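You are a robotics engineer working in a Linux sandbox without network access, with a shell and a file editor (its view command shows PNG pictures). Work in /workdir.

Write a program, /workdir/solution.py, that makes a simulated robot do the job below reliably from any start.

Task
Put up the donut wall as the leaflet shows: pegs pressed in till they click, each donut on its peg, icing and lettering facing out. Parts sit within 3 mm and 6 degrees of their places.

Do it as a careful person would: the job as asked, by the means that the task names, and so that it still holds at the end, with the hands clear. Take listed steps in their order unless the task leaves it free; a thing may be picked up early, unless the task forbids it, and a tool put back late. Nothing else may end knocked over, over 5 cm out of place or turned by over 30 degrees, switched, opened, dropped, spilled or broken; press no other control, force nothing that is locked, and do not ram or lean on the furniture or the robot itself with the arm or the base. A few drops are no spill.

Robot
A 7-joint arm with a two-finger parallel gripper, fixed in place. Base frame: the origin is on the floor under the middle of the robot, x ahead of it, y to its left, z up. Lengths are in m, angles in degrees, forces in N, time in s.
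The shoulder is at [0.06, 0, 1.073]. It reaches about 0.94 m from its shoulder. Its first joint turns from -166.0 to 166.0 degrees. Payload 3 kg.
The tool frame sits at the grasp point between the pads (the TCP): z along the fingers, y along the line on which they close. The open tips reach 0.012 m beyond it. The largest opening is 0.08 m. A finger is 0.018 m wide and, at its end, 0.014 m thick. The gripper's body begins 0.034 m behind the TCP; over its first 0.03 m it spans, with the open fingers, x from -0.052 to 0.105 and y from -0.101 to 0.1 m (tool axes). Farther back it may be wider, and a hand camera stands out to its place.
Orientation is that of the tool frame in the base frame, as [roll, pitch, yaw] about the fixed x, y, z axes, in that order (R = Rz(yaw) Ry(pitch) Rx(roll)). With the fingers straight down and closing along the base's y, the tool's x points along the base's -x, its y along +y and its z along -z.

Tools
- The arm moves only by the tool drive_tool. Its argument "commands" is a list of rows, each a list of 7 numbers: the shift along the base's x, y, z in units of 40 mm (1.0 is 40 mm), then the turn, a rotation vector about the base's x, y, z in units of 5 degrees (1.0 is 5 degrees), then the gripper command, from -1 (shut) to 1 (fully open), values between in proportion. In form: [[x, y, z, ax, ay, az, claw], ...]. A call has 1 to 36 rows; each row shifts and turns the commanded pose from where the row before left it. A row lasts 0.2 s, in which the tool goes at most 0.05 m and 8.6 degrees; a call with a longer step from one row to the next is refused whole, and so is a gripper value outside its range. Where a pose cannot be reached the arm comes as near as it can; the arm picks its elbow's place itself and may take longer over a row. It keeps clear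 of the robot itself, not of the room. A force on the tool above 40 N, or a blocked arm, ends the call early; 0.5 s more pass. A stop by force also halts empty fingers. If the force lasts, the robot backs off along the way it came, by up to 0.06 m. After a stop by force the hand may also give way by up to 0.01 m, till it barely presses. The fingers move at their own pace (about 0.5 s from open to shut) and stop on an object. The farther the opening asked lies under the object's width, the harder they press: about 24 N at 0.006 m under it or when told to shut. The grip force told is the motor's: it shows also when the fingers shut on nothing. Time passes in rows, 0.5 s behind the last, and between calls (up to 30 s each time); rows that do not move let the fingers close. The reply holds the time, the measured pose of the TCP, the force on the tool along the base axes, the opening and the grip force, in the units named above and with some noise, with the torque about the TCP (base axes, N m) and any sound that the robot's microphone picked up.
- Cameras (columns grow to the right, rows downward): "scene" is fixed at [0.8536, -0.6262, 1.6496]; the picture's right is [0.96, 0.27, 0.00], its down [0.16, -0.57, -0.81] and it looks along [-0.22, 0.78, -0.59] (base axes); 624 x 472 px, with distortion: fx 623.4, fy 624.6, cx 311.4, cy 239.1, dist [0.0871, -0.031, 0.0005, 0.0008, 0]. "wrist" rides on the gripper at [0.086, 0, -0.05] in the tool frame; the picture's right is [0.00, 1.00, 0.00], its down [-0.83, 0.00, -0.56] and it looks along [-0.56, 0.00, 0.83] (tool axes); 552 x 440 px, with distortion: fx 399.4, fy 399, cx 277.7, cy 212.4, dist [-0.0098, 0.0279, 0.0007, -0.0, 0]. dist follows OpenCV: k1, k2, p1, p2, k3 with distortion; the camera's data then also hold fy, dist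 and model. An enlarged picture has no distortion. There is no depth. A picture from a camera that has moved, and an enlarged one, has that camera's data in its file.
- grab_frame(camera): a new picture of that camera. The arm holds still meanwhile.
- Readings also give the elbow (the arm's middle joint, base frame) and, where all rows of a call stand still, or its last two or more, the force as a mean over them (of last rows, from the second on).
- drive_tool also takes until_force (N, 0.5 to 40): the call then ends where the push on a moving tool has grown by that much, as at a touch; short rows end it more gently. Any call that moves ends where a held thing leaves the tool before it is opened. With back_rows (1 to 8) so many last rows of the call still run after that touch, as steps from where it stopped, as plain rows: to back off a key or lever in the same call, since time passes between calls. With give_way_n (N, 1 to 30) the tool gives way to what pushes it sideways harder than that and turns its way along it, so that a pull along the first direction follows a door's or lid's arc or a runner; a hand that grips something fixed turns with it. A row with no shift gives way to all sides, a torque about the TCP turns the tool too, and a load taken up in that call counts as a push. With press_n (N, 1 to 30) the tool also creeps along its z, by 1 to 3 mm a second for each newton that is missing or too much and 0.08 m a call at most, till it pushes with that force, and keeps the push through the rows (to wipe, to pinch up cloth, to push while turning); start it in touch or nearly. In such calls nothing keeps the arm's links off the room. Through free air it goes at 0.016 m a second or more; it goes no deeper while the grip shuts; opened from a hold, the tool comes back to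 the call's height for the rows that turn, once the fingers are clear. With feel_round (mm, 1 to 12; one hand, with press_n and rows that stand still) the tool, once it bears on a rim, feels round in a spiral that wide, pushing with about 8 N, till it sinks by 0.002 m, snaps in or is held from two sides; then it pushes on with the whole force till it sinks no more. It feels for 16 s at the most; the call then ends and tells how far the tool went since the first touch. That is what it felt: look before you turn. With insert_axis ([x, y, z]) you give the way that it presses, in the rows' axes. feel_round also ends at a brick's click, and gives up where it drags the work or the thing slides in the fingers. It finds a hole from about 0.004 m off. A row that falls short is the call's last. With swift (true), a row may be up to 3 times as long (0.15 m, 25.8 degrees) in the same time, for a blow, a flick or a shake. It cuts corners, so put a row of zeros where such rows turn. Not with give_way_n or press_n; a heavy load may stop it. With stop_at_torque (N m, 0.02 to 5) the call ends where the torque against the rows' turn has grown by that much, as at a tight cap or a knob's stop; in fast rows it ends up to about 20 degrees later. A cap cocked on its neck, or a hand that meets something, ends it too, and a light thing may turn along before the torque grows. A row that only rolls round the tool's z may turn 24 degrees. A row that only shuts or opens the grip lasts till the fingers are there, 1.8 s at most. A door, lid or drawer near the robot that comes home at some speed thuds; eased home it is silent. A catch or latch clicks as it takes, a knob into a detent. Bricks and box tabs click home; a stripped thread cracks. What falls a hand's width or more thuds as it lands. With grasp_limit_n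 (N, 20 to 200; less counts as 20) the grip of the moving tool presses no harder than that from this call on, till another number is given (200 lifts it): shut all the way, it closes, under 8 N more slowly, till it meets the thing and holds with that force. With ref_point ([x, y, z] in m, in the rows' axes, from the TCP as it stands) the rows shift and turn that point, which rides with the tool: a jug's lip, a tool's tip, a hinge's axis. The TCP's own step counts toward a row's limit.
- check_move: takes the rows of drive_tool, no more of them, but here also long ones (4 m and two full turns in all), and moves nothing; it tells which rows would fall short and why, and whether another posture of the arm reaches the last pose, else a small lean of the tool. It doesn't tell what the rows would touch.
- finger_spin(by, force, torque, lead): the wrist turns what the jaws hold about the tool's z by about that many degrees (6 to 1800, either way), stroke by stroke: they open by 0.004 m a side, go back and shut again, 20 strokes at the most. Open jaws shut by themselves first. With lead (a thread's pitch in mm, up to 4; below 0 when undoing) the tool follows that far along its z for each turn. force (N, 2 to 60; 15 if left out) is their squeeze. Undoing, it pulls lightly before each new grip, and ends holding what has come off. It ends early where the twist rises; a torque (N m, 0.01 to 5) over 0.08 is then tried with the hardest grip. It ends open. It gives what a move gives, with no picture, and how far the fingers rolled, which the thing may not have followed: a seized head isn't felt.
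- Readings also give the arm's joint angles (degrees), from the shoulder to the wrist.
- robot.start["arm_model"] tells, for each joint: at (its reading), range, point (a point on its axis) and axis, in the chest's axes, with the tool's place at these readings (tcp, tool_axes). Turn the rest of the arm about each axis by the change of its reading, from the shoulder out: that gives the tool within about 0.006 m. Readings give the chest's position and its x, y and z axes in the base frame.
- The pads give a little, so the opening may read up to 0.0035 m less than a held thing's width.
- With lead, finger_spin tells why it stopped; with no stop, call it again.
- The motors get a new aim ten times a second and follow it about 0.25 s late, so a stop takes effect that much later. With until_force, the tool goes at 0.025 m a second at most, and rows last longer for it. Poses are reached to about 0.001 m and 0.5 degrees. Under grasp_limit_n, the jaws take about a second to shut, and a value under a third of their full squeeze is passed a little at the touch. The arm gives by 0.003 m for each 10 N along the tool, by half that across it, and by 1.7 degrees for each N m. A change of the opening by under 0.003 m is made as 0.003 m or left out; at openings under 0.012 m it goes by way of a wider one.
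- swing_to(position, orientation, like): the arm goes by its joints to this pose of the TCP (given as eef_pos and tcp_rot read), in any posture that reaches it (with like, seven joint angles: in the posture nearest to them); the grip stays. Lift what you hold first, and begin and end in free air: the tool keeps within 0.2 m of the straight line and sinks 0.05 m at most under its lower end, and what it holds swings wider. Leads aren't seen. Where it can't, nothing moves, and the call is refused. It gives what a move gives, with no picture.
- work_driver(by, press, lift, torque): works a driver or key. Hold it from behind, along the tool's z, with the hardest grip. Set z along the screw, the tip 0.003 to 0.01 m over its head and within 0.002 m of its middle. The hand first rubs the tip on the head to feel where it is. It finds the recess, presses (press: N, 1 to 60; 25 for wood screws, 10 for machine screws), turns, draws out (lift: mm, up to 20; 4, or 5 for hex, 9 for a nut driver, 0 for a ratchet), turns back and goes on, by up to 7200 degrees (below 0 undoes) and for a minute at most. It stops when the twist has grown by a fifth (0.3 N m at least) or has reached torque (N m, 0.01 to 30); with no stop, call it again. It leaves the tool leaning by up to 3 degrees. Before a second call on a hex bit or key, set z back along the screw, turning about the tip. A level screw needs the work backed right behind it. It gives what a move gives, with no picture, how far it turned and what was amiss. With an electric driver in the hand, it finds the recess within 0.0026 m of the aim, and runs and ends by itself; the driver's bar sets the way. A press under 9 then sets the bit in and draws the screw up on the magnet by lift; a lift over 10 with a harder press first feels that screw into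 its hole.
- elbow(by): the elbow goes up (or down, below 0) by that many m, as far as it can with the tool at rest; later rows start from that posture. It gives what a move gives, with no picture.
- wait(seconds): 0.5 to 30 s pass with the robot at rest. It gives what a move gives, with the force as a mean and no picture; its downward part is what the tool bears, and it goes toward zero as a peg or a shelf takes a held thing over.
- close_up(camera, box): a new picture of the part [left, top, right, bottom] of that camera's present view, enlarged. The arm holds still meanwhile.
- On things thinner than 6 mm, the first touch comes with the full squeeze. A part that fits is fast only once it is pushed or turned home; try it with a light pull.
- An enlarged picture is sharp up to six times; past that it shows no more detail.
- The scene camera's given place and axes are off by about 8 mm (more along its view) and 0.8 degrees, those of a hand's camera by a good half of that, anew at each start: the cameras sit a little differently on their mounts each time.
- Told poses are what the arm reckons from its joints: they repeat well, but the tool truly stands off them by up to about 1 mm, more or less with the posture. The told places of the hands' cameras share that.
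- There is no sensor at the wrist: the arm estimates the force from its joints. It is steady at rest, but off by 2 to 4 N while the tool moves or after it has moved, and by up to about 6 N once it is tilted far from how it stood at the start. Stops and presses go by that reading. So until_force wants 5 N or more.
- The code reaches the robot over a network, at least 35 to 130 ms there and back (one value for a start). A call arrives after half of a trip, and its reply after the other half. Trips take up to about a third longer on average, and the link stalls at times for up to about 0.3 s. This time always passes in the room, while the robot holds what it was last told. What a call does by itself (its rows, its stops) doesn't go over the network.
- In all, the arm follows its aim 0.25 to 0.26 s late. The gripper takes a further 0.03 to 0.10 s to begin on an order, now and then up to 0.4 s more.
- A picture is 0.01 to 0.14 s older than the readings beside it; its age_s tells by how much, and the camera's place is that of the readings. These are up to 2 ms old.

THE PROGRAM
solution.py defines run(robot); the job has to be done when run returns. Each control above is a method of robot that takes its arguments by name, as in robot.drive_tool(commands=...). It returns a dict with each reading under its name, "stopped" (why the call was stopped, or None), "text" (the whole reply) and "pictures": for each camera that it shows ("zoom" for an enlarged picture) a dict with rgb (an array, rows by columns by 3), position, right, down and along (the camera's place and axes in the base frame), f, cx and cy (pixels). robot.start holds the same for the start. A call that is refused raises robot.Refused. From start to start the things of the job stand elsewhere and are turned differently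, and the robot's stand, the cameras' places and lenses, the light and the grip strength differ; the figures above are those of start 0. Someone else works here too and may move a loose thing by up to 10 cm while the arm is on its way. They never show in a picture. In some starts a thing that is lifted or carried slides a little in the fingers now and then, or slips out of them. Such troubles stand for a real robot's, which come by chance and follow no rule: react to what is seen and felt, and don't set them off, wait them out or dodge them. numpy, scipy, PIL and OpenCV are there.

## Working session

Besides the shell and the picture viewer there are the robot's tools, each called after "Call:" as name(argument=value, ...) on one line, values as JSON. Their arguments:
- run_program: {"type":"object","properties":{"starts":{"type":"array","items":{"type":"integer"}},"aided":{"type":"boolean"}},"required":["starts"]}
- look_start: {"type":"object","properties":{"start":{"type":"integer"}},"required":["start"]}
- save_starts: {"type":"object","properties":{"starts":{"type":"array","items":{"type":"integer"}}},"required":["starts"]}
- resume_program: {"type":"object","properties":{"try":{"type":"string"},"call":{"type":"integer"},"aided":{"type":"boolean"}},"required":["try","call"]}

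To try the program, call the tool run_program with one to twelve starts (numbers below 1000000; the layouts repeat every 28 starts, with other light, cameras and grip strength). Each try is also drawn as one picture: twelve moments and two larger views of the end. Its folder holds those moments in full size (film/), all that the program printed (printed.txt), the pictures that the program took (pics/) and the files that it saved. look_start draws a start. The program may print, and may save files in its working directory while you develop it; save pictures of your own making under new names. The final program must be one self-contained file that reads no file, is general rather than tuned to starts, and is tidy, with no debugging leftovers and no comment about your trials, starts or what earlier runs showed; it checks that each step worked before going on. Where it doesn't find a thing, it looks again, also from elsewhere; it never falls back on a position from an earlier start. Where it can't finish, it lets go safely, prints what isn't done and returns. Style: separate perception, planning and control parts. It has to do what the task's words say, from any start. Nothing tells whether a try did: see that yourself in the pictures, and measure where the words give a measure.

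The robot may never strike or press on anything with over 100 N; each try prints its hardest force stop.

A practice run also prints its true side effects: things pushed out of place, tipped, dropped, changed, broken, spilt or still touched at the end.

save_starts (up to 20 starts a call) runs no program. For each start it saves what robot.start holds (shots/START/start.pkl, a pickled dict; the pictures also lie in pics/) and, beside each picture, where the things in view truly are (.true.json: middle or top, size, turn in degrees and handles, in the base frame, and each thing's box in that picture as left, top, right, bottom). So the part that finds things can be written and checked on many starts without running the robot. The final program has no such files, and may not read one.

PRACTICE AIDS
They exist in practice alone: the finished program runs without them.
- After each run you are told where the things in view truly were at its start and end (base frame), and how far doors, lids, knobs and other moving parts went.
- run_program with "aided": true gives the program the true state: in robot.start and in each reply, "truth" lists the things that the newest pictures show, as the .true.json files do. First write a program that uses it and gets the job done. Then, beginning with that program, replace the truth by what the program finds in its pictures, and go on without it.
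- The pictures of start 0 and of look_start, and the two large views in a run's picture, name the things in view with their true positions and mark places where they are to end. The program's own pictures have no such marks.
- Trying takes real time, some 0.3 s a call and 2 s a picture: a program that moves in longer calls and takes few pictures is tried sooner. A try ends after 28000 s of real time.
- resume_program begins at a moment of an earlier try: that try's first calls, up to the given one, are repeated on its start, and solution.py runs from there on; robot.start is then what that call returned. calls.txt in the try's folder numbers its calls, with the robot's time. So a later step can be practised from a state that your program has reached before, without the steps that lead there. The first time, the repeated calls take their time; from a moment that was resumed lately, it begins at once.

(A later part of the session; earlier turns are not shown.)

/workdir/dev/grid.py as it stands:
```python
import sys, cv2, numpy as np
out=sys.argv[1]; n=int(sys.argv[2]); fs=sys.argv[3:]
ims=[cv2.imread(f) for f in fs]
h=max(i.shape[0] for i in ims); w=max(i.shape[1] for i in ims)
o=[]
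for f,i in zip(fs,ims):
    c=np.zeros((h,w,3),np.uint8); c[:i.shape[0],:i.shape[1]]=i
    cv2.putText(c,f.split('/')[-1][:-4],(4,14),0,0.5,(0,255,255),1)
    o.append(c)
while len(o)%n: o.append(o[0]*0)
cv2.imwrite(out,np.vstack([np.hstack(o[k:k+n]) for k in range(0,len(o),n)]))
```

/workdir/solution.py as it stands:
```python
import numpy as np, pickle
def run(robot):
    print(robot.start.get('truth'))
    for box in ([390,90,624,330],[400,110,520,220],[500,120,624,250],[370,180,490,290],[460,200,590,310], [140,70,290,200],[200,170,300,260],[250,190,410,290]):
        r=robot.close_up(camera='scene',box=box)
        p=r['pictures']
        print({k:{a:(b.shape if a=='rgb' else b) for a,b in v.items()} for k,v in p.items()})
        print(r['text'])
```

View /workdir/dev/g.png

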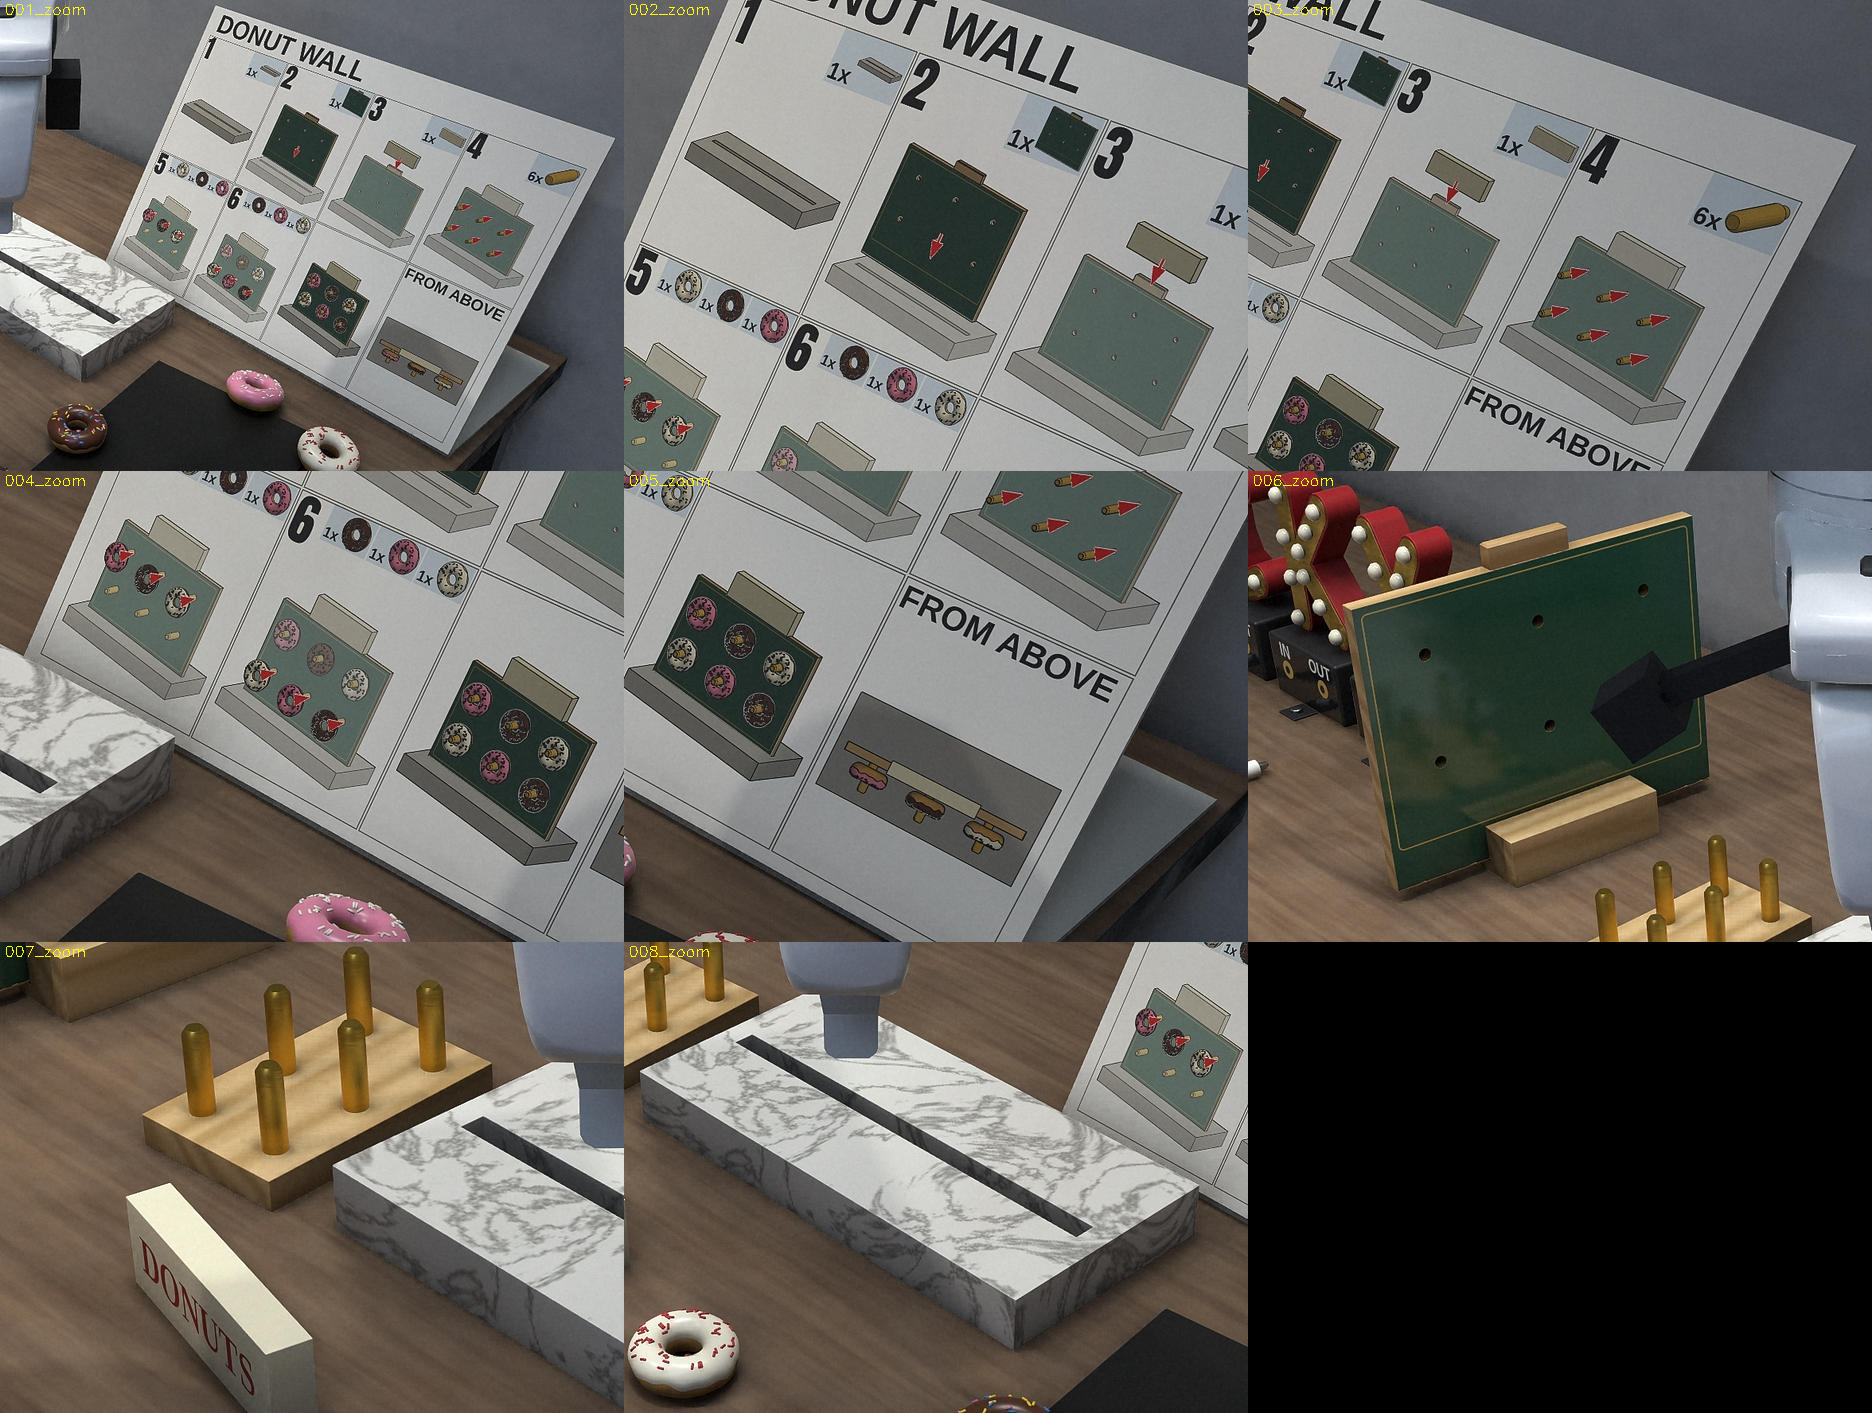

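View /workdir/runs/004_start16/film.png

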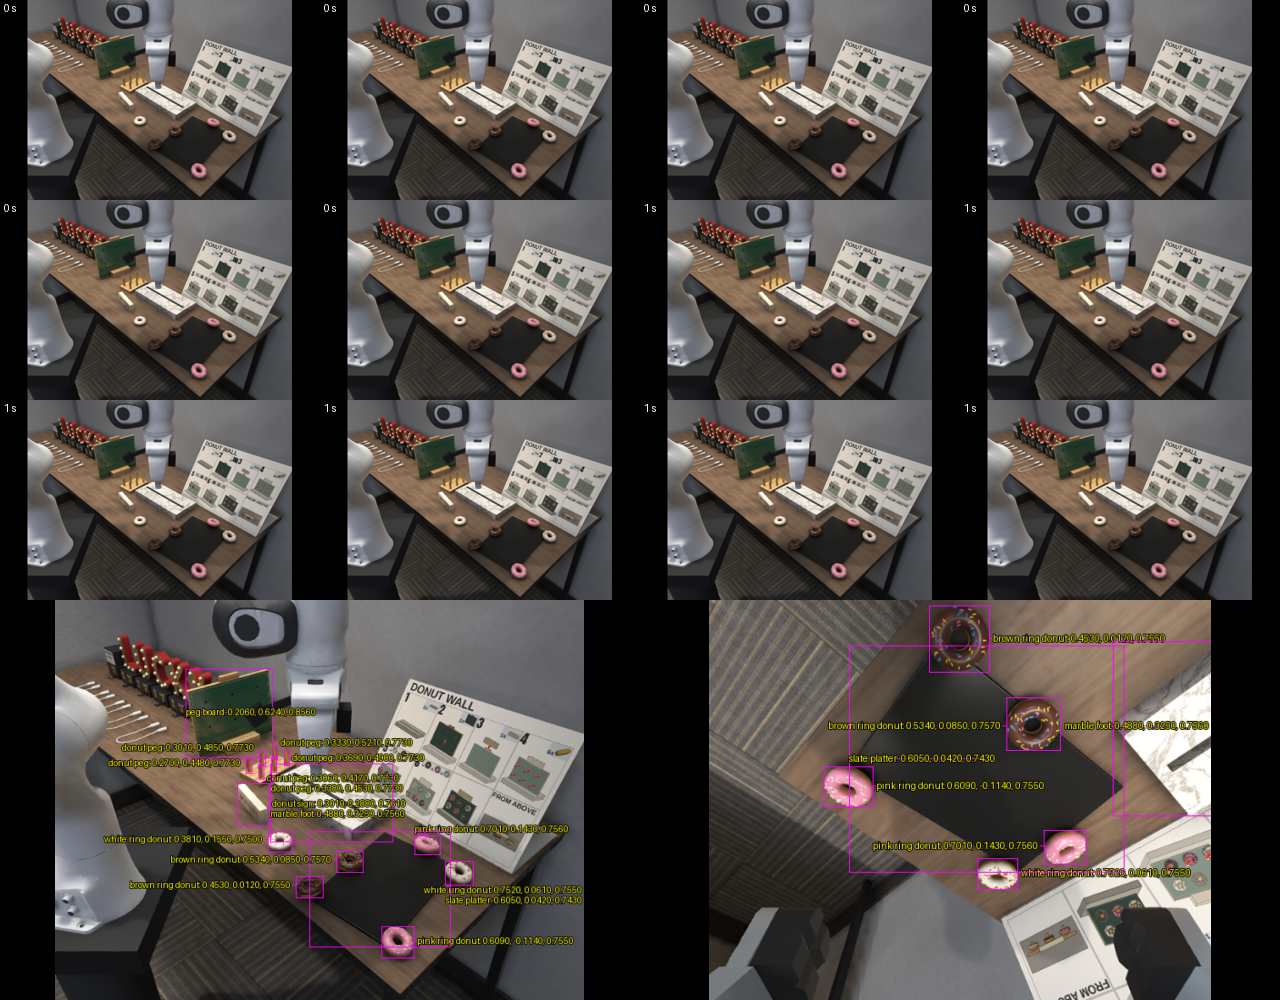

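```bash
cd /workdir; ls -la runs/004_start16/film; cat runs/004_start16/calls.txt; python3 - <<'E'
import pickle,numpy as np
for i in range(28):
    s=pickle.load(open(f'shots/{i}/start.pkl','rb'))
    w=s['pictures']['wrist'];c=s['pictures']['scene']
    print(i,s['tcp_rot'],s['joint angles'],w['f'],w['cx'],w['cy'],c['f'],np.round(w['position']-s['eef_pos'],4))
E
python3 -c "import numba" ; python3 -c "import mujoco"; python3 -c "import cv2,scipy,numpy;print(cv2.__version__,scipy.__version__,numpy.__version__)"; python3 -c "import matplotlib"; pip list 2>/dev/null
```

```text
total 3368
drwxr-xr-x 2 agent agent   4096 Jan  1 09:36 .
drwxr-xr-x 4 agent agent   4096 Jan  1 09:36 ..
-rw-r--r-- 1 agent agent 282632 Jan  1  1970 00_0s.png
-rw-r--r-- 1 agent agent 282632 Jan  1  1970 01_0s.png
-rw-r--r-- 1 agent agent 282632 Jan  1  1970 02_0s.png
-rw-r--r-- 1 agent agent 282632 Jan  1  1970 03_0s.png
-rw-r--r-- 1 agent agent 282632 Jan  1  1970 04_0s.png
-rw-r--r-- 1 agent agent 282632 Jan  1  1970 05_0s.png
-rw-r--r-- 1 agent agent 282710 Jan  1  1970 06_1s.png
-rw-r--r-- 1 agent agent 282710 Jan  1  1970 07_1s.png
-rw-r--r-- 1 agent agent 282710 Jan  1  1970 08_1s.png
-rw-r--r-- 1 agent agent 282710 Jan  1  1970 09_1s.png
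-rw-r--r-- 1 agent agent 282710 Jan  1  1970 10_1s.png
-rw-r--r-- 1 agent agent 282710 Jan  1  1970 11_1s.png
1 0.1 s close_up
2 0.2 s close_up
3 0.4 s close_up
4 0.5 s close_up
5 0.6 s close_up
6 0.7 s close_up
7 0.9 s close_up
8 1.0 s close_up
0 [-180.0, 0.0, -180.0] [69.3, -18.0, 0.0, 138.8, 0.0, 59.1, 69.4] 399.4 277.7 212.4 623.4 [-0.0859  0.001   0.0497]
1 [180.0, 0.0, 180.0] [41.8, -20.7, 0.2, 134.0, 0.1, 66.7, 41.9] 399.4 277.7 212.4 551.9 [-0.0876  0.0001  0.0497]
2 [-180.0, 0.0, -180.0] [24.1, -15.1, 67.7, 120.6, 15.3, 66.0, 84.7] 399.4 277.7 212.4 449.5 [-0.0855  0.0001  0.0496]
3 [180.0, 0.0, 180.0] [52.4, -8.9, 0.6, 123.3, 0.1, 65.6, 52.9] 399.4 277.7 212.4 623.4 [-0.0852  0.0004  0.0497]
4 [-179.9, 0.0, 180.0] [38.0, -25.7, 0.7, 138.7, 0.3, 67.0, 38.5] 399.4 277.7 212.4 595.3 [-0.0868 -0.0009  0.0498]
5 [-179.9, 0.0, -180.0] [24.2, -34.6, -3.5, 152.7, -2.4, 61.9, 22.4] 399.4 277.7 212.4 623.4 [-0.0867 -0.0003  0.0502]
6 [179.9, 0.1, 179.9] [51.4, -19.9, -5.8, 142.1, -2.3, 57.7, 47.3] 399.4 277.7 212.4 550.3 [-0.0869  0.0001  0.0497]
7 [180.0, 0.0, -179.9] [5.3, -25.2, 0.5, 150.8, 0.3, 54.4, 5.5] 399.4 277.7 212.4 449.3 [-0.0858 -0.0008  0.05  ]
8 [-180.0, -0.1, -180.0] [16.6, -37.4, 1.1, 148.7, 0.8, 68.8, 17.2] 399.4 277.7 212.4 623.4 [-0.0868 -0.0008  0.05  ]
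9 [179.9, 0.0, 180.0] [43.5, -4.4, 0.5, 132.2, 0.1, 52.1, 44.0] 399.4 277.7 212.4 511.8 [-0.0856  0.0002  0.0504]
10 [180.0, 0.0, 179.9] [28.0, -26.5, 0.2, 143.4, 0.0, 63.1, 28.3] 399.4 277.7 212.4 515.8 [-0.0871  0.      0.0498]
11 [180.0, 0.0, 180.0] [64.3, -6.1, 1.0, 121.8, 0.1, 64.3, 65.2] 399.4 277.7 212.4 451.6 [-0.087   0.      0.0502]
12 [180.0, 0.0, 180.0] [27.8, -13.6, 0.9, 128.7, 0.3, 64.9, 28.6] 399.4 277.7 212.4 568.3 [-0.0853  0.0005  0.0498]
13 [-180.0, 0.0, -180.0] [50.7, -7.8, 0.1, 133.1, 0.0, 54.7, 50.8] 399.4 277.7 212.4 433.0 [-0.087   0.0002  0.0496]
14 [180.0, 0.0, 179.9] [14.8, -37.0, 1.4, 147.0, 0.9, 70.0, 15.7] 399.4 277.7 212.4 623.4 [-0.0871 -0.0001  0.0495]
15 [-180.0, 0.0, -180.0] [75.3, -19.1, -14.5, 131.7, -5.1, 66.9, 63.5] 399.4 277.7 212.4 385.4 [-0.0855  0.0002  0.0496]
16 [180.0, 0.0, -180.0] [2.1, -22.6, 0.3, 145.7, 0.2, 56.9, 2.4] 399.4 277.7 212.4 549.1 [-0.0852  0.      0.0497]
17 [-180.0, 0.0, 180.0] [12.9, -41.2, -8.7, 156.9, -6.4, 64.1, 9.1] 399.4 277.7 212.4 377.9 [-0.0867 -0.0007  0.0499]
18 [180.0, 0.0, -180.0] [3.1, -20.3, 0.9, 142.3, 0.4, 58.0, 3.8] 399.4 277.7 212.4 623.4 [-0.0866 -0.0001  0.0498]
19 [-180.0, 0.0, -180.0] [12.6, -38.1, -3.0, 154.6, -2.1, 63.6, 11.1] 399.4 277.7 212.4 350.3 [-0.0863 -0.0008  0.05  ]
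20 [-180.0, 0.0, 179.9] [78.5, -16.5, 1.5, 144.1, 0.5, 52.4, 79.6] 399.4 277.7 212.4 467.2 [-0.0837 -0.001   0.047 ]
21 [180.0, 0.0, 180.0] [17.2, -36.7, 1.0, 147.9, 0.7, 68.9, 17.8] 399.4 277.7 212.4 453.3 [-0.0861  0.0008  0.0502]
22 [180.0, 0.0, 180.0] [12.7, -26.6, -53.2, 144.2, -25.8, 55.4, -22.1] 399.4 277.7 212.4 605.1 [-0.0871 -0.0006  0.05  ]
23 [179.9, 0.0, 180.0] [53.2, -11.6, 45.5, 132.0, 9.9, 56.4, 92.6] 399.4 277.7 212.4 464.4 [-0.0872  0.      0.0495]
24 [180.0, 0.0, 180.0] [52.9, -35.8, -16.4, 147.7, -10.3, 67.3, 43.5] 399.4 277.7 212.4 397.4 [-0.0861  0.0011  0.0499]
25 [-179.9, 0.0, 180.0] [54.1, 0.0, 0.3, 128.2, -0.1, 51.8, 54.5] 399.4 277.7 212.4 365.3 [-0.0863 -0.0008  0.0501]
26 [-180.0, 0.0, 180.0] [64.8, -8.2, 47.0, 121.4, 6.6, 64.3, 108.6] 399.4 277.7 212.4 591.7 [-0.0859 -0.0009  0.05  ]
27 [180.0, 0.0, 180.0] [76.6, -18.3, 4.0, 131.6, 1.4, 66.7, 79.9] 399.4 277.7 212.4 403.9 [-0.0861  0.0009  0.05  ]
4.12.0 1.16.1 2.3.5Traceback (most recent call last):
  File "<string>", line 1, in <module>
    import numba
ModuleNotFoundError: No module named 'numba'
Traceback (most recent call last):
  File "<string>", line 1, in <module>
    import matplotlib
ModuleNotFoundError: No module named 'matplotlib'
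```

```bash
cd /workdir; cat > dev/kin.py <<'E'
import numpy as np
from scipy.spatial.transform import Rotation as Rot
def rpy(a): return Rot.from_euler('xyz',a,degrees=True).as_matrix()
def to_rpy(R): return Rot.from_matrix(R).as_euler('xyz',degrees=True)
def rv(v): return Rot.from_rotvec(v).as_matrix()
def axrot(k,a):
    K=np.array([[0,-k[2],k[1]],[k[2],0,-k[0]],[-k[1],k[0],0]])
    return np.eye(3)+np.sin(a)*K+(1-np.cos(a))*K@K
class Arm:
    def __init__(s,start):
        m=start['arm_model']; c=np.array(start['chest position']); A=np.array(start['chest axes']).T
        s.at=np.radians(m['at']); s.rng=np.radians(m['range'])
        s.pt=np.array(m['point'])@A.T+c; s.ax=np.array(m['axis'])@A.T; s.ax/=np.linalg.norm(s.ax,axis=1)[:,None]
        s.p0=A@np.array(m['tcp'])+c; s.R0=A@np.array(m['tool_axes']).T
        u,_,v=np.linalg.svd(s.R0); s.R0=u@v
    def chain(s,q):
        R=np.eye(3); t=np.zeros(3); P=[];X=[]
        for i in range(7):
            P.append(R@s.pt[i]+t); X.append(R@s.ax[i])
            r=axrot(s.ax[i],q[i]-s.at[i]); t=t+R@(s.pt[i]-r@s.pt[i]); R=R@r
        return R@s.p0+t,R@s.R0,np.array(P),np.array(X)
    def ik(s,p,R,q,it=100):
        q=q.copy()
        for _ in range(it):
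            pp,RR,P,X=s.chain(q)
            e=np.r_[p-pp,0.3*Rot.from_matrix(R@RR.T).as_rotvec()]
            if np.linalg.norm(e)<1e-5: return q
            J=np.vstack([np.cross(X,pp-P).T,0.3*X.T])
            d=J.T@np.linalg.solve(J@J.T+1e-4*np.eye(6),e)
            d*=min(1,0.3/np.abs(d).max())
            q=np.clip(q+d,s.rng[:,0],s.rng[:,1])
        return None
E
cat > dev/t1.py <<'E'
import sys; sys.path.insert(0,'dev')
from kin import *
import pickle
np.set_printoptions(precision=3,suppress=True,linewidth=150)
s=pickle.load(open('shots/0/start.pkl','rb')); a=Arm(s)
print(a.chain(np.zeros(7)))
for i in (2,22,15):
    t=pickle.load(open(f'shots/{i}/start.pkl','rb')); print(a.chain(np.radians(t['joint angles']))[0],t['eef_pos'])
rng=np.random.default_rng(0)
for foot in ([0.488,0.325],[0.629,0.467]):
  f=np.array([1,1,0])/2**.5; l=np.array([-1,1,0])/2**.5
  for tilt in (0,20,35):
    for side,z in ((0.085,0.83),(-0.085,0.83),(0,0.91)):
        p=np.r_[foot,z]+side*l-0.03*f
        c,sn=np.cos(np.radians(tilt)),np.sin(np.radians(tilt))
        zz=f*c-np.array([0,0,sn]); xx=f*sn+np.array([0,0,c]); R=np.c_[xx,np.cross(zz,xx),zz]
        sols=[]
        for k in range(60):
            q=a.ik(p,R,rng.uniform(a.rng[:,0],a.rng[:,1]),60)
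            if q is not None:
                P=a.chain(q)[2]
                if P[3,2]>1.1 and P[4,2]>z-0.01: sols.append((np.min(np.minimum(q-a.rng[:,0],a.rng[:,1]-q)),q,P[3],P[4]))
        sols.sort(key=lambda x:-x[0])
        print(foot,tilt,side,z,len(sols))
        for m,q,e,w in sols[:2]: print('    ',round(np.degrees(m)),np.degrees(q).round(),e,w)
E
python3 dev/t1.py
```

```text
(array([-0.028,  0.   ,  1.98 ]), array([[ 1.,  0.,  0.],
       [-0.,  1.,  0.],
       [-0., -0.,  1.]]), array([[ 0.06 ,  0.   ,  1.073],
       [ 0.06 ,  0.   ,  1.073],
       [ 0.06 ,  0.   ,  1.389],
       [ 0.142,  0.   ,  1.389],
       [ 0.06 ,  0.   ,  1.773],
       [ 0.06 ,  0.   ,  1.773],
       [-0.028,  0.   ,  1.88 ]]), array([[ 0.,  0.,  1.],
       [ 0.,  1.,  0.],
       [ 0.,  0.,  1.],
       [ 0.,  1., -0.],
       [ 0., -0.,  1.],
       [ 0.,  1., -0.],
       [ 0.,  0.,  1.]]))
[0.003 0.52  1.096] [0.0032, 0.5196, 1.0959]
[ 0.38  -0.286  1.014] [0.3796, -0.2868, 1.0136]
[0.29  0.389 1.116] [0.2907, 0.3884, 1.1158]
[0.488, 0.325] 0 0.085 0.83 10
     22 [ 131.   72.  -54.  148. -142.   67.   52.] [-0.097  0.281  1.127] [0.211 0.267 0.884]
     19 [ 124.   63.  -52.  149. -145.   73.   45.] [-0.059  0.288  1.171] [0.216 0.262 0.892]
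[0.488, 0.325] 0 -0.085 0.83 13
     33 [ 129.  -62. -126.  140.  131.   56.  -32.] [ 0.301 -0.192  1.18 ] [0.414 0.064 0.904]
     30 [-43.  53.  48. 142. 134.  63. -26.] [ 0.31  -0.149  1.22 ] [0.408 0.07  0.909]
[0.488, 0.325] 0 0 0.91 6
     18 [-60.  72.  69. 150. 146.  49. -54.] [ 0.281 -0.23   1.142] [0.371 0.107 0.961]
     18 [ 122.  -67. -111.  150.  146.   52.  -50.] [ 0.285 -0.217  1.169] [0.368 0.11  0.966]
[0.488, 0.325] 20 0.085 0.83 0
[0.488, 0.325] 20 -0.085 0.83 8
     13 [ 151.  -33. -135.  141.  151.   46.  -14.] [ 0.282 -0.056  1.306] [0.425 0.112 0.981]
     12 [ 138.  -43. -125.  140.  152.   40.  -26.] [ 0.292 -0.117  1.271] [0.436 0.098 0.975]
[0.488, 0.325] 20 0 0.91 0
[0.488, 0.325] 35 0.085 0.83 0
[0.488, 0.325] 35 -0.085 0.83 14
     15 [ 67.  25. -39. 140. 149.  42.  29.] [0.184 0.155 1.333] [0.408 0.185 1.012]
     14 [-84. -46. 116. 143. 150.  55.  52.] [0.106 0.259 1.267] [0.38  0.195 0.994]
[0.488, 0.325] 35 0 0.91 10
     16 [126.  41. -81. 148. 148.  41.  61.] [0.    0.224 1.303] [0.31  0.256 1.064]
     16 [-50. -62.  98. 151. 148.  52.  80.] [-0.062  0.27   1.211] [0.292 0.251 1.041]
[0.629, 0.467] 0 0.085 0.83 2
     10 [ 105.   74.  -56.  112. -154.   56.   44.] [0.046 0.323 1.118] [0.358 0.403 0.894]
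     4 [  95.   62.  -47.  113. -160.   61.   32.] [0.094 0.309 1.173] [0.368 0.393 0.905]
[0.629, 0.467] 0 -0.085 0.83 3
     17 [-11.  58.  40. 107. 147.  54. -17.] [ 0.366 -0.004  1.185] [0.54  0.221 0.914]
     10 [ 154.  -75. -123.  104.  140.   43.  -33.] [ 0.375 -0.075  1.112] [0.555 0.206 0.904]
[0.629, 0.467] 0 0 0.91 6
     10 [-30.  80.  70. 113. 154.  41. -55.] [ 0.372 -0.091  1.101] [0.513 0.248 0.96 ]
     3 [-12.  49.  50. 116. 161.  53. -25.] [0.341 0.006 1.238] [0.488 0.273 0.99 ]
[0.629, 0.467] 20 0.085 0.83 0
[0.629, 0.467] 20 -0.085 0.83 7
     7 [ 12.  44.  20. 103. 157.  33.  -0.] [0.324 0.085 1.245] [0.552 0.269 0.983]
     6 [  4.  47.  28. 102. 158.  31.  -7.] [0.336 0.06  1.236] [0.559 0.262 0.983]
[0.629, 0.467] 20 0 0.91 1
     0 [-88. -50. 124. 113. 164.  39.  51.] [0.118 0.273 1.243] [0.435 0.37  1.033]
[0.629, 0.467] 35 0.085 0.83 11
     14 [ -16.   76.   65.  107. -150.   36.  -91.] [ 0.383 -0.017  1.114] [0.489 0.323 0.947]
     13 [-76. -69. 120. 105. 151.  29.  84.] [0.054 0.318 1.147] [0.37  0.452 0.957]
[0.629, 0.467] 35 -0.085 0.83 15
     23 [ 56.  46. -25. 100. 141.  25.  47.] [0.243 0.212 1.24 ] [0.527 0.336 0.998]
     23 [ 68.  50. -38. 101. 141.  31.  57.] [0.215 0.244 1.224] [0.515 0.337 0.988]
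[0.629, 0.467] 35 0 0.91 18
     27 [ -27.   72.   71.  108. -137.   29. -105.] [ 0.37  -0.071  1.146] [0.539 0.257 1.01 ]
     26 [102.  64. -69. 111. 138.  38.  89.] [0.074 0.307 1.183] [0.426 0.389 1.03 ]
```

```bash
cd /workdir; cat > dev/explib.py <<'E'
import pickle
np.set_printoptions(precision=4,suppress=True,linewidth=170)
CAM_P=np.array([0.086,0,-0.05]); _a=np.array([-0.5622,0,0.827]); CAM_R=np.c_[[0,1,0],np.cross(_a,[0,1,0]),_a]
def unit(v): v=np.array(v,float); return v/np.linalg.norm(v)
def hd(a): return np.array([np.cos(np.radians(a)),np.sin(np.radians(a)),0])
UP=np.array([0,0,1.])
def down_pose(az):
    x=hd(az); z=-UP; return np.c_[x,np.cross(z,x),z]
def view(target,az,elev,dist):
    al=hd(az)*np.cos(np.radians(elev))-UP*np.sin(np.radians(elev))
    dn=hd(az)*np.sin(np.radians(elev))+UP*np.cos(np.radians(elev))
    C=np.c_[np.cross(dn,al),dn,al]; R=C@CAM_R.T
    return np.array(target)-dist*al-R@CAM_P,R
class X:
    def __init__(s,robot):
        s.r=robot; s.s=robot.start; s.claw=1.0 if s.s['opening']>0.07 else -1.0
        s.arm=Arm(robot.start) if 'arm_model' in robot.start else None
    @property
    def p(s): return np.array(s.s['eef_pos'])
    @property
    def R(s): return rpy(s.s['tcp_rot'])
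    @property
    def q(s): return np.radians(s.s['joint angles'])
    def log(s,tag):
        t=s.s; print(tag,'t',t['time'],t['eef_pos'],t['tcp_rot'],'F',t['force'],'T',t['torque'],'op',t['opening'],t['grip_force'],t['joint angles'],t['stopped'],[l for l in t['text'].split('\n') if ':' not in l or l.split(':')[0] not in ('time','eef_pos','tcp_rot','force','torque','opening','grip_force','joint angles','elbow','chest position','chest axes')],list(t.get('pictures',{})))
    def go(s,p,R=None,step=0.04,turn=7,tag='go',**kw):
        R=s.R if R is None else R
        d=np.array(p)-s.p; w=np.degrees(Rot.from_matrix(R@s.R.T).as_rotvec())
        n=int(max(1,np.ceil(np.linalg.norm(d)/step),np.ceil(np.linalg.norm(w)/turn)))
        rows=[list(map(float,np.r_[d/n/0.04,w/n/5,s.claw]))]*n
        for k in range(0,n,36): s.s=s.r.drive_tool(commands=rows[k:k+36],**kw)
        s.log(tag); print('    err mm',(s.p-p)*1000,'deg',np.degrees(Rot.from_matrix(s.R@R.T).as_rotvec()))
    def swing(s,p,R,like=None):
        kw={} if like is None else {'like':list(map(float,like))}
        try: s.s=s.r.swing_to(position=list(map(float,p)),orientation=list(map(float,to_rpy(R))),**kw); s.log('swing'); return True
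        except s.r.Refused as e: print('REFUSED',e); return False
    def grip(s,w,**kw):
        s.claw=w/0.04-1; s.s=s.r.drive_tool(commands=[[0,0,0,0,0,0,s.claw]],**kw); s.log('grip')
    def pic(s,cam='wrist',box=None):
        r=s.r.grab_frame(camera=cam) if box is None else s.r.close_up(camera=cam,box=box)
        s.last=r; return r
    def truth(s,name):
        return [t for t in s.last.get('truth',[]) if name in t['name']]
E
cat > dev/e1.py <<'E'
def run(robot):
    x=X(robot); T={t['name']:t for t in robot.start['truth']}
    foot=np.array(T['marble foot']['centre'])
    x.go(x.p+[0,0,0.05])
    def look(t,az,el,d,zooms=()):
        p,R=view(t,az,el,d); x.go(p,R); r=x.pic(); print(r.keys(), r['text'])
        for b in zooms: x.pic('wrist',b)
    Z=[138,110,414,330]
    look(foot+[0,0,0.016],45,80,0.33,[[0,110,276,330],[276,110,552,330]])
    f=hd(45); l=hd(135)
    look(foot+0.14*f-0.42*l+[0,0,0.05],45,50,0.25,[Z,[207,165,345,275]])
    look(foot+0.22*f-0.42*l+[0,0,0.2],45,50,0.25,[Z])
    look(foot+0.14*f-0.3*l+[0,0,0.05],45,50,0.25,[Z])
    x.go([0.4,0.2,1.1],down_pose(225))
    b=np.array(T['peg board']['centre'])
    look(b,133,35,0.36,[Z,[138,220,414,440],[138,0,414,220]])
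    look(b+[0,0,0.09],133,70,0.22,[Z])
    x.go([0.3,0.4,1.1],down_pose(225))
    look([0.32,0.47,0.78],45,50,0.2,[Z])
    look([0.381,0.155,0.75],45,85,0.17,[Z])
E
cat dev/kin.py dev/explib.py dev/e1.py > solution.py
```

```text
(no output)
```

Call:
run_program(starts=[16], aided=true)

```text
start 16: the program ran to its end; ended at 27 s after 31 calls; force stops 0; side effects: none; picture: runs/005_start16/film.png
truly, at the start (base frame, m): peg board middle [0.206, 0.624, 0.856], turned 43.0 degrees; donut sign middle [0.301, 0.288, 0.761], turned -57.0 degrees; pink ring donut middle [0.701, 0.143, 0.756], turned -38.0 degrees; brown ring donut middle [0.534, 0.085, 0.757], turned 17.0 degrees; white ring donut middle [0.381, 0.155, 0.75], turned 29.0 degrees; white ring donut middle [0.752, 0.061, 0.755], turned 15.0 degrees; pink ring donut middle [0.609, -0.114, 0.755], turned 158.0 degrees; brown ring donut middle [0.453, 0.012, 0.755], turned -71.0 degrees; donut peg middle [0.27, 0.448, 0.773], turned -41.0 degrees; donut peg middle [0.301, 0.485, 0.773], turned -41.0 degrees; donut peg middle [0.333, 0.521, 0.773], turned -41.0 degrees; donut peg middle [0.306, 0.417, 0.773], turned -41.0 degrees; donut peg middle [0.338, 0.453, 0.773], turned -41.0 degrees; donut peg middle [0.369, 0.49, 0.773], turned -41.0 degrees; slate platter middle [0.605, 0.042, 0.743], turned -39.0 degrees; marble foot middle [0.488, 0.325, 0.756], turned -45.0 degrees
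truly, at the end (base frame, m): peg board middle [0.206, 0.624, 0.856], turned 43.0 degrees; donut sign middle [0.301, 0.288, 0.761], turned -57.0 degrees; pink ring donut middle [0.701, 0.143, 0.756], turned -38.0 degrees; brown ring donut middle [0.534, 0.085, 0.757], turned 17.0 degrees; white ring donut middle [0.381, 0.155, 0.75], turned 29.0 degrees; white ring donut middle [0.752, 0.061, 0.755], turned 15.0 degrees; pink ring donut middle [0.609, -0.114, 0.755], turned 158.0 degrees; brown ring donut middle [0.453, 0.012, 0.755], turned -71.0 degrees; donut peg middle [0.27, 0.448, 0.773], turned -41.0 degrees; donut peg middle [0.301, 0.485, 0.773], turned -41.0 degrees; donut peg middle [0.306, 0.417, 0.773], turned -41.0 degrees; marble foot middle [0.488, 0.325, 0.756], turned -45.0 degrees; slate platter middle [0.605, 0.042, 0.743], turned -39.0 degrees; peg holder middle [0.319, 0.469, 0.748], turned -41.0 degrees; donut wall leaflet middle [0.788, 0.292, 0.873], turned -47.0 degrees
]"] []
    err mm [-31.087  -29.3173 -79.1451] deg [-0.2057 -0.0757 -0.02  ]
dict_keys(['stopped', 'text', 'taken', 'truth', 'pictures']) taken
go t 10.2 [0.7496, 0.1614, 0.9576] [-180.0, 6.1, -135.2] F [0.5, -1.6, 1.4] T [0.09, 0.1, 0.18] op 0.0799 0.0 [6.0, 32.0, 7.9, 91.7, -1.2, 51.4, -31.6] None ["joints allow a turn about the tool's z of: [170.0, -200.0]"] []
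    err mm [ 0.0343 -0.9016  1.1549] deg [ 0.2175 -0.2183 -0.2   ]
dict_keys(['stopped', 'text', 'taken', 'truth', 'pictures']) taken
go t 13.1 [0.3989, 0.2003, 1.0988] [179.9, 0.1, -135.2] F [0.6, 0.2, -0.3] T [0.15, 0.1, 0.03] op 0.0799 0.1 [14.0, -29.5, 14.8, 142.9, 8.1, 65.9, -21.2] None ["joints allow a turn about the tool's z of: [150.0, -250.0]"] []
    err mm [-1.1  0.3 -1.2] deg [ 0.1414 -0.0002 -0.1999]
go t 16.4 [0.3408, 0.4804, 1.0475] [179.8, 20.5, -46.5] F [0.3, 0.0, 1.2] T [0.08, 0.1, 0.12] op 0.0799 0.2 [37.7, 1.4, 17.0, 122.2, 24.3, 55.0, -92.8] None ["joints allow a turn about the tool's z of: [210.0, -110.0]"] []
    err mm [0.619  0.2915 1.2285] deg [-0.3408 -0.0637  0.5705]
dict_keys(['stopped', 'text', 'taken', 'truth', 'pictures']) taken
go t 18.6 [0.2087, 0.6211, 1.0829] [-179.5, -14.4, -47.4] F [-0.4, -0.2, -0.6] T [0.07, 0.02, 0.04] op 0.0799 0.1 [59.8, 22.7, 24.8, 86.8, -20.6, 82.3, -44.5] None ["joints allow a turn about the tool's z of: [170.0, -170.0]"] []
    err mm [-0.1285  0.1332 -0.2537] deg [ 0.1884 -0.4859 -0.2765]
dict_keys(['stopped', 'text', 'taken', 'truth', 'pictures']) taken
go t 22.1 [0.3002, 0.3994, 1.0997] [179.7, 0.3, -134.8] F [-0.4, 0.3, 0.1] T [0.02, 0.06, 0.15] op 0.0799 0.1 [43.8, -16.0, 14.1, 131.3, 4.5, 63.9, 10.2] None ["joints allow a turn about the tool's z of: [110.0, -230.0]"] []
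    err mm [ 0.2 -0.6 -0.3] deg [0.4243 0.0007 0.2008]
go t 23.9 [0.2922, 0.4439, 0.8915] [-179.6, 5.6, -135.0] F [-0.3, -0.1, 0.4] T [0.06, 0.02, 0.09] op 0.0799 0.2 [44.0, 8.2, 17.9, 140.8, -10.1, 26.4, 25.5] None ["joints allow a turn about the tool's z of: [100.0, -270.0]"] []
    err mm [-0.9647  0.7353 -0.6429] deg [-0.4171 -0.1458 -0.0397]
dict_keys(['stopped', 'text', 'taken', 'truth', 'pictures']) taken
go t 26.4 [0.4072, 0.1793, 0.8341] [179.6, -29.1, -134.8] F [-0.8, -0.3, 1.4] T [0.15, 0.0, 0.08] op 0.0799 0.1 [28.3, 14.5, 1.6, 137.7, -8.8, 56.5, -8.4] None ["joints allow a turn about the tool's z of: [130.0, -210.0]"] []
    err mm [ 0.8505 -1.0495  0.356 ] deg [0.3232 0.1711 0.0051]
dict_keys(['stopped', 'text', 'taken', 'truth', 'pictures']) taken
```

```bash
cd /workdir; cut -c1-250 runs/005_start16/printed.txt | head -12; ls runs/005_start16/pics/*.png | wc -l; python3 dev/grid.py dev/g.png 4 $(ls runs/005_start16/pics/*.png | tail -n +3 | head -12);  python3 dev/grid.py dev/g2.png 3 $(ls runs/005_start16/pics/*.png | tail -n +15 )
```

```text
go t 1.0 [0.4689, 0.0179, 1.0992] [180.0, 0.0, -180.0] F [-0.9, 1.1, 0.1] T [-0.18, 0.02, -0.04] op 0.0799 0.2 [2.1, -25.5, 0.3, 140.5, 0.2, 64.9, 2.4] None ["joints allow a turn about the tool's z of: [170.0, -260.0]"] []
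    err mm [-0.2 -0.1  0.4] deg [0. 0. 0.]
go t 3.4 [0.4877, 0.3254, 1.0151] [-179.8, -24.1, -135.0] F [0.3, -0.5, 1.0] T [0.08, 0.03, 0.04] op 0.0799 0.0 [20.9, 16.6, 19.2, 103.4, -7.4, 85.2, -2.3] None ["joints allow a turn about the tool's z of: [120.0, -240.0]"] []
    err mm [-0.746 -0.046 -1.019] deg [-0.0526 -0.2055  0.0818]
dict_keys(['stopped', 'text', 'taken', 'truth', 'pictures']) taken
go t 6.6 [0.8349, 0.078, 0.9575] [179.7, 5.4, -134.9] F [0.6, 0.7, -0.1] T [-0.07, 0.22, 0.0] op 0.0799 0.1 [-1.5, 48.3, 10.4, 64.0, -4.5, 64.3, -38.1] None ["joints allow a turn about the tool's z of: [170.0, -180.0]"] []
    err mm [0.4815 0.5512 1.0549] deg [-0.0664  0.4882  0.1293]
dict_keys(['stopped', 'text', 'taken', 'truth', 'pictures']) taken
go t 8.3 [0.8599, 0.1047, 1.0273] [-179.8, 5.7, -135.0] F [0.5, -0.1, 0.1] T [0.09, 0.0, 0.1] op 0.0799 0.0 [3.5, 61.0, 9.7, 31.0, -5.2, 83.7, -36.7] None ['out of reach, approached as far as the arm can: row 3 (row 3: the arm is stretched; short by 
    err mm [-31.087  -29.3173 -79.1451] deg [-0.2057 -0.0757 -0.02  ]
dict_keys(['stopped', 'text', 'taken', 'truth', 'pictures']) taken
go t 10.2 [0.7496, 0.1614, 0.9576] [-180.0, 6.1, -135.2] F [0.5, -1.6, 1.4] T [0.09, 0.1, 0.18] op 0.0799 0.0 [6.0, 32.0, 7.9, 91.7, -1.2, 51.4, -31.6] None ["joints allow a turn about the tool's z of: [170.0, -200.0]"] []
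22
```

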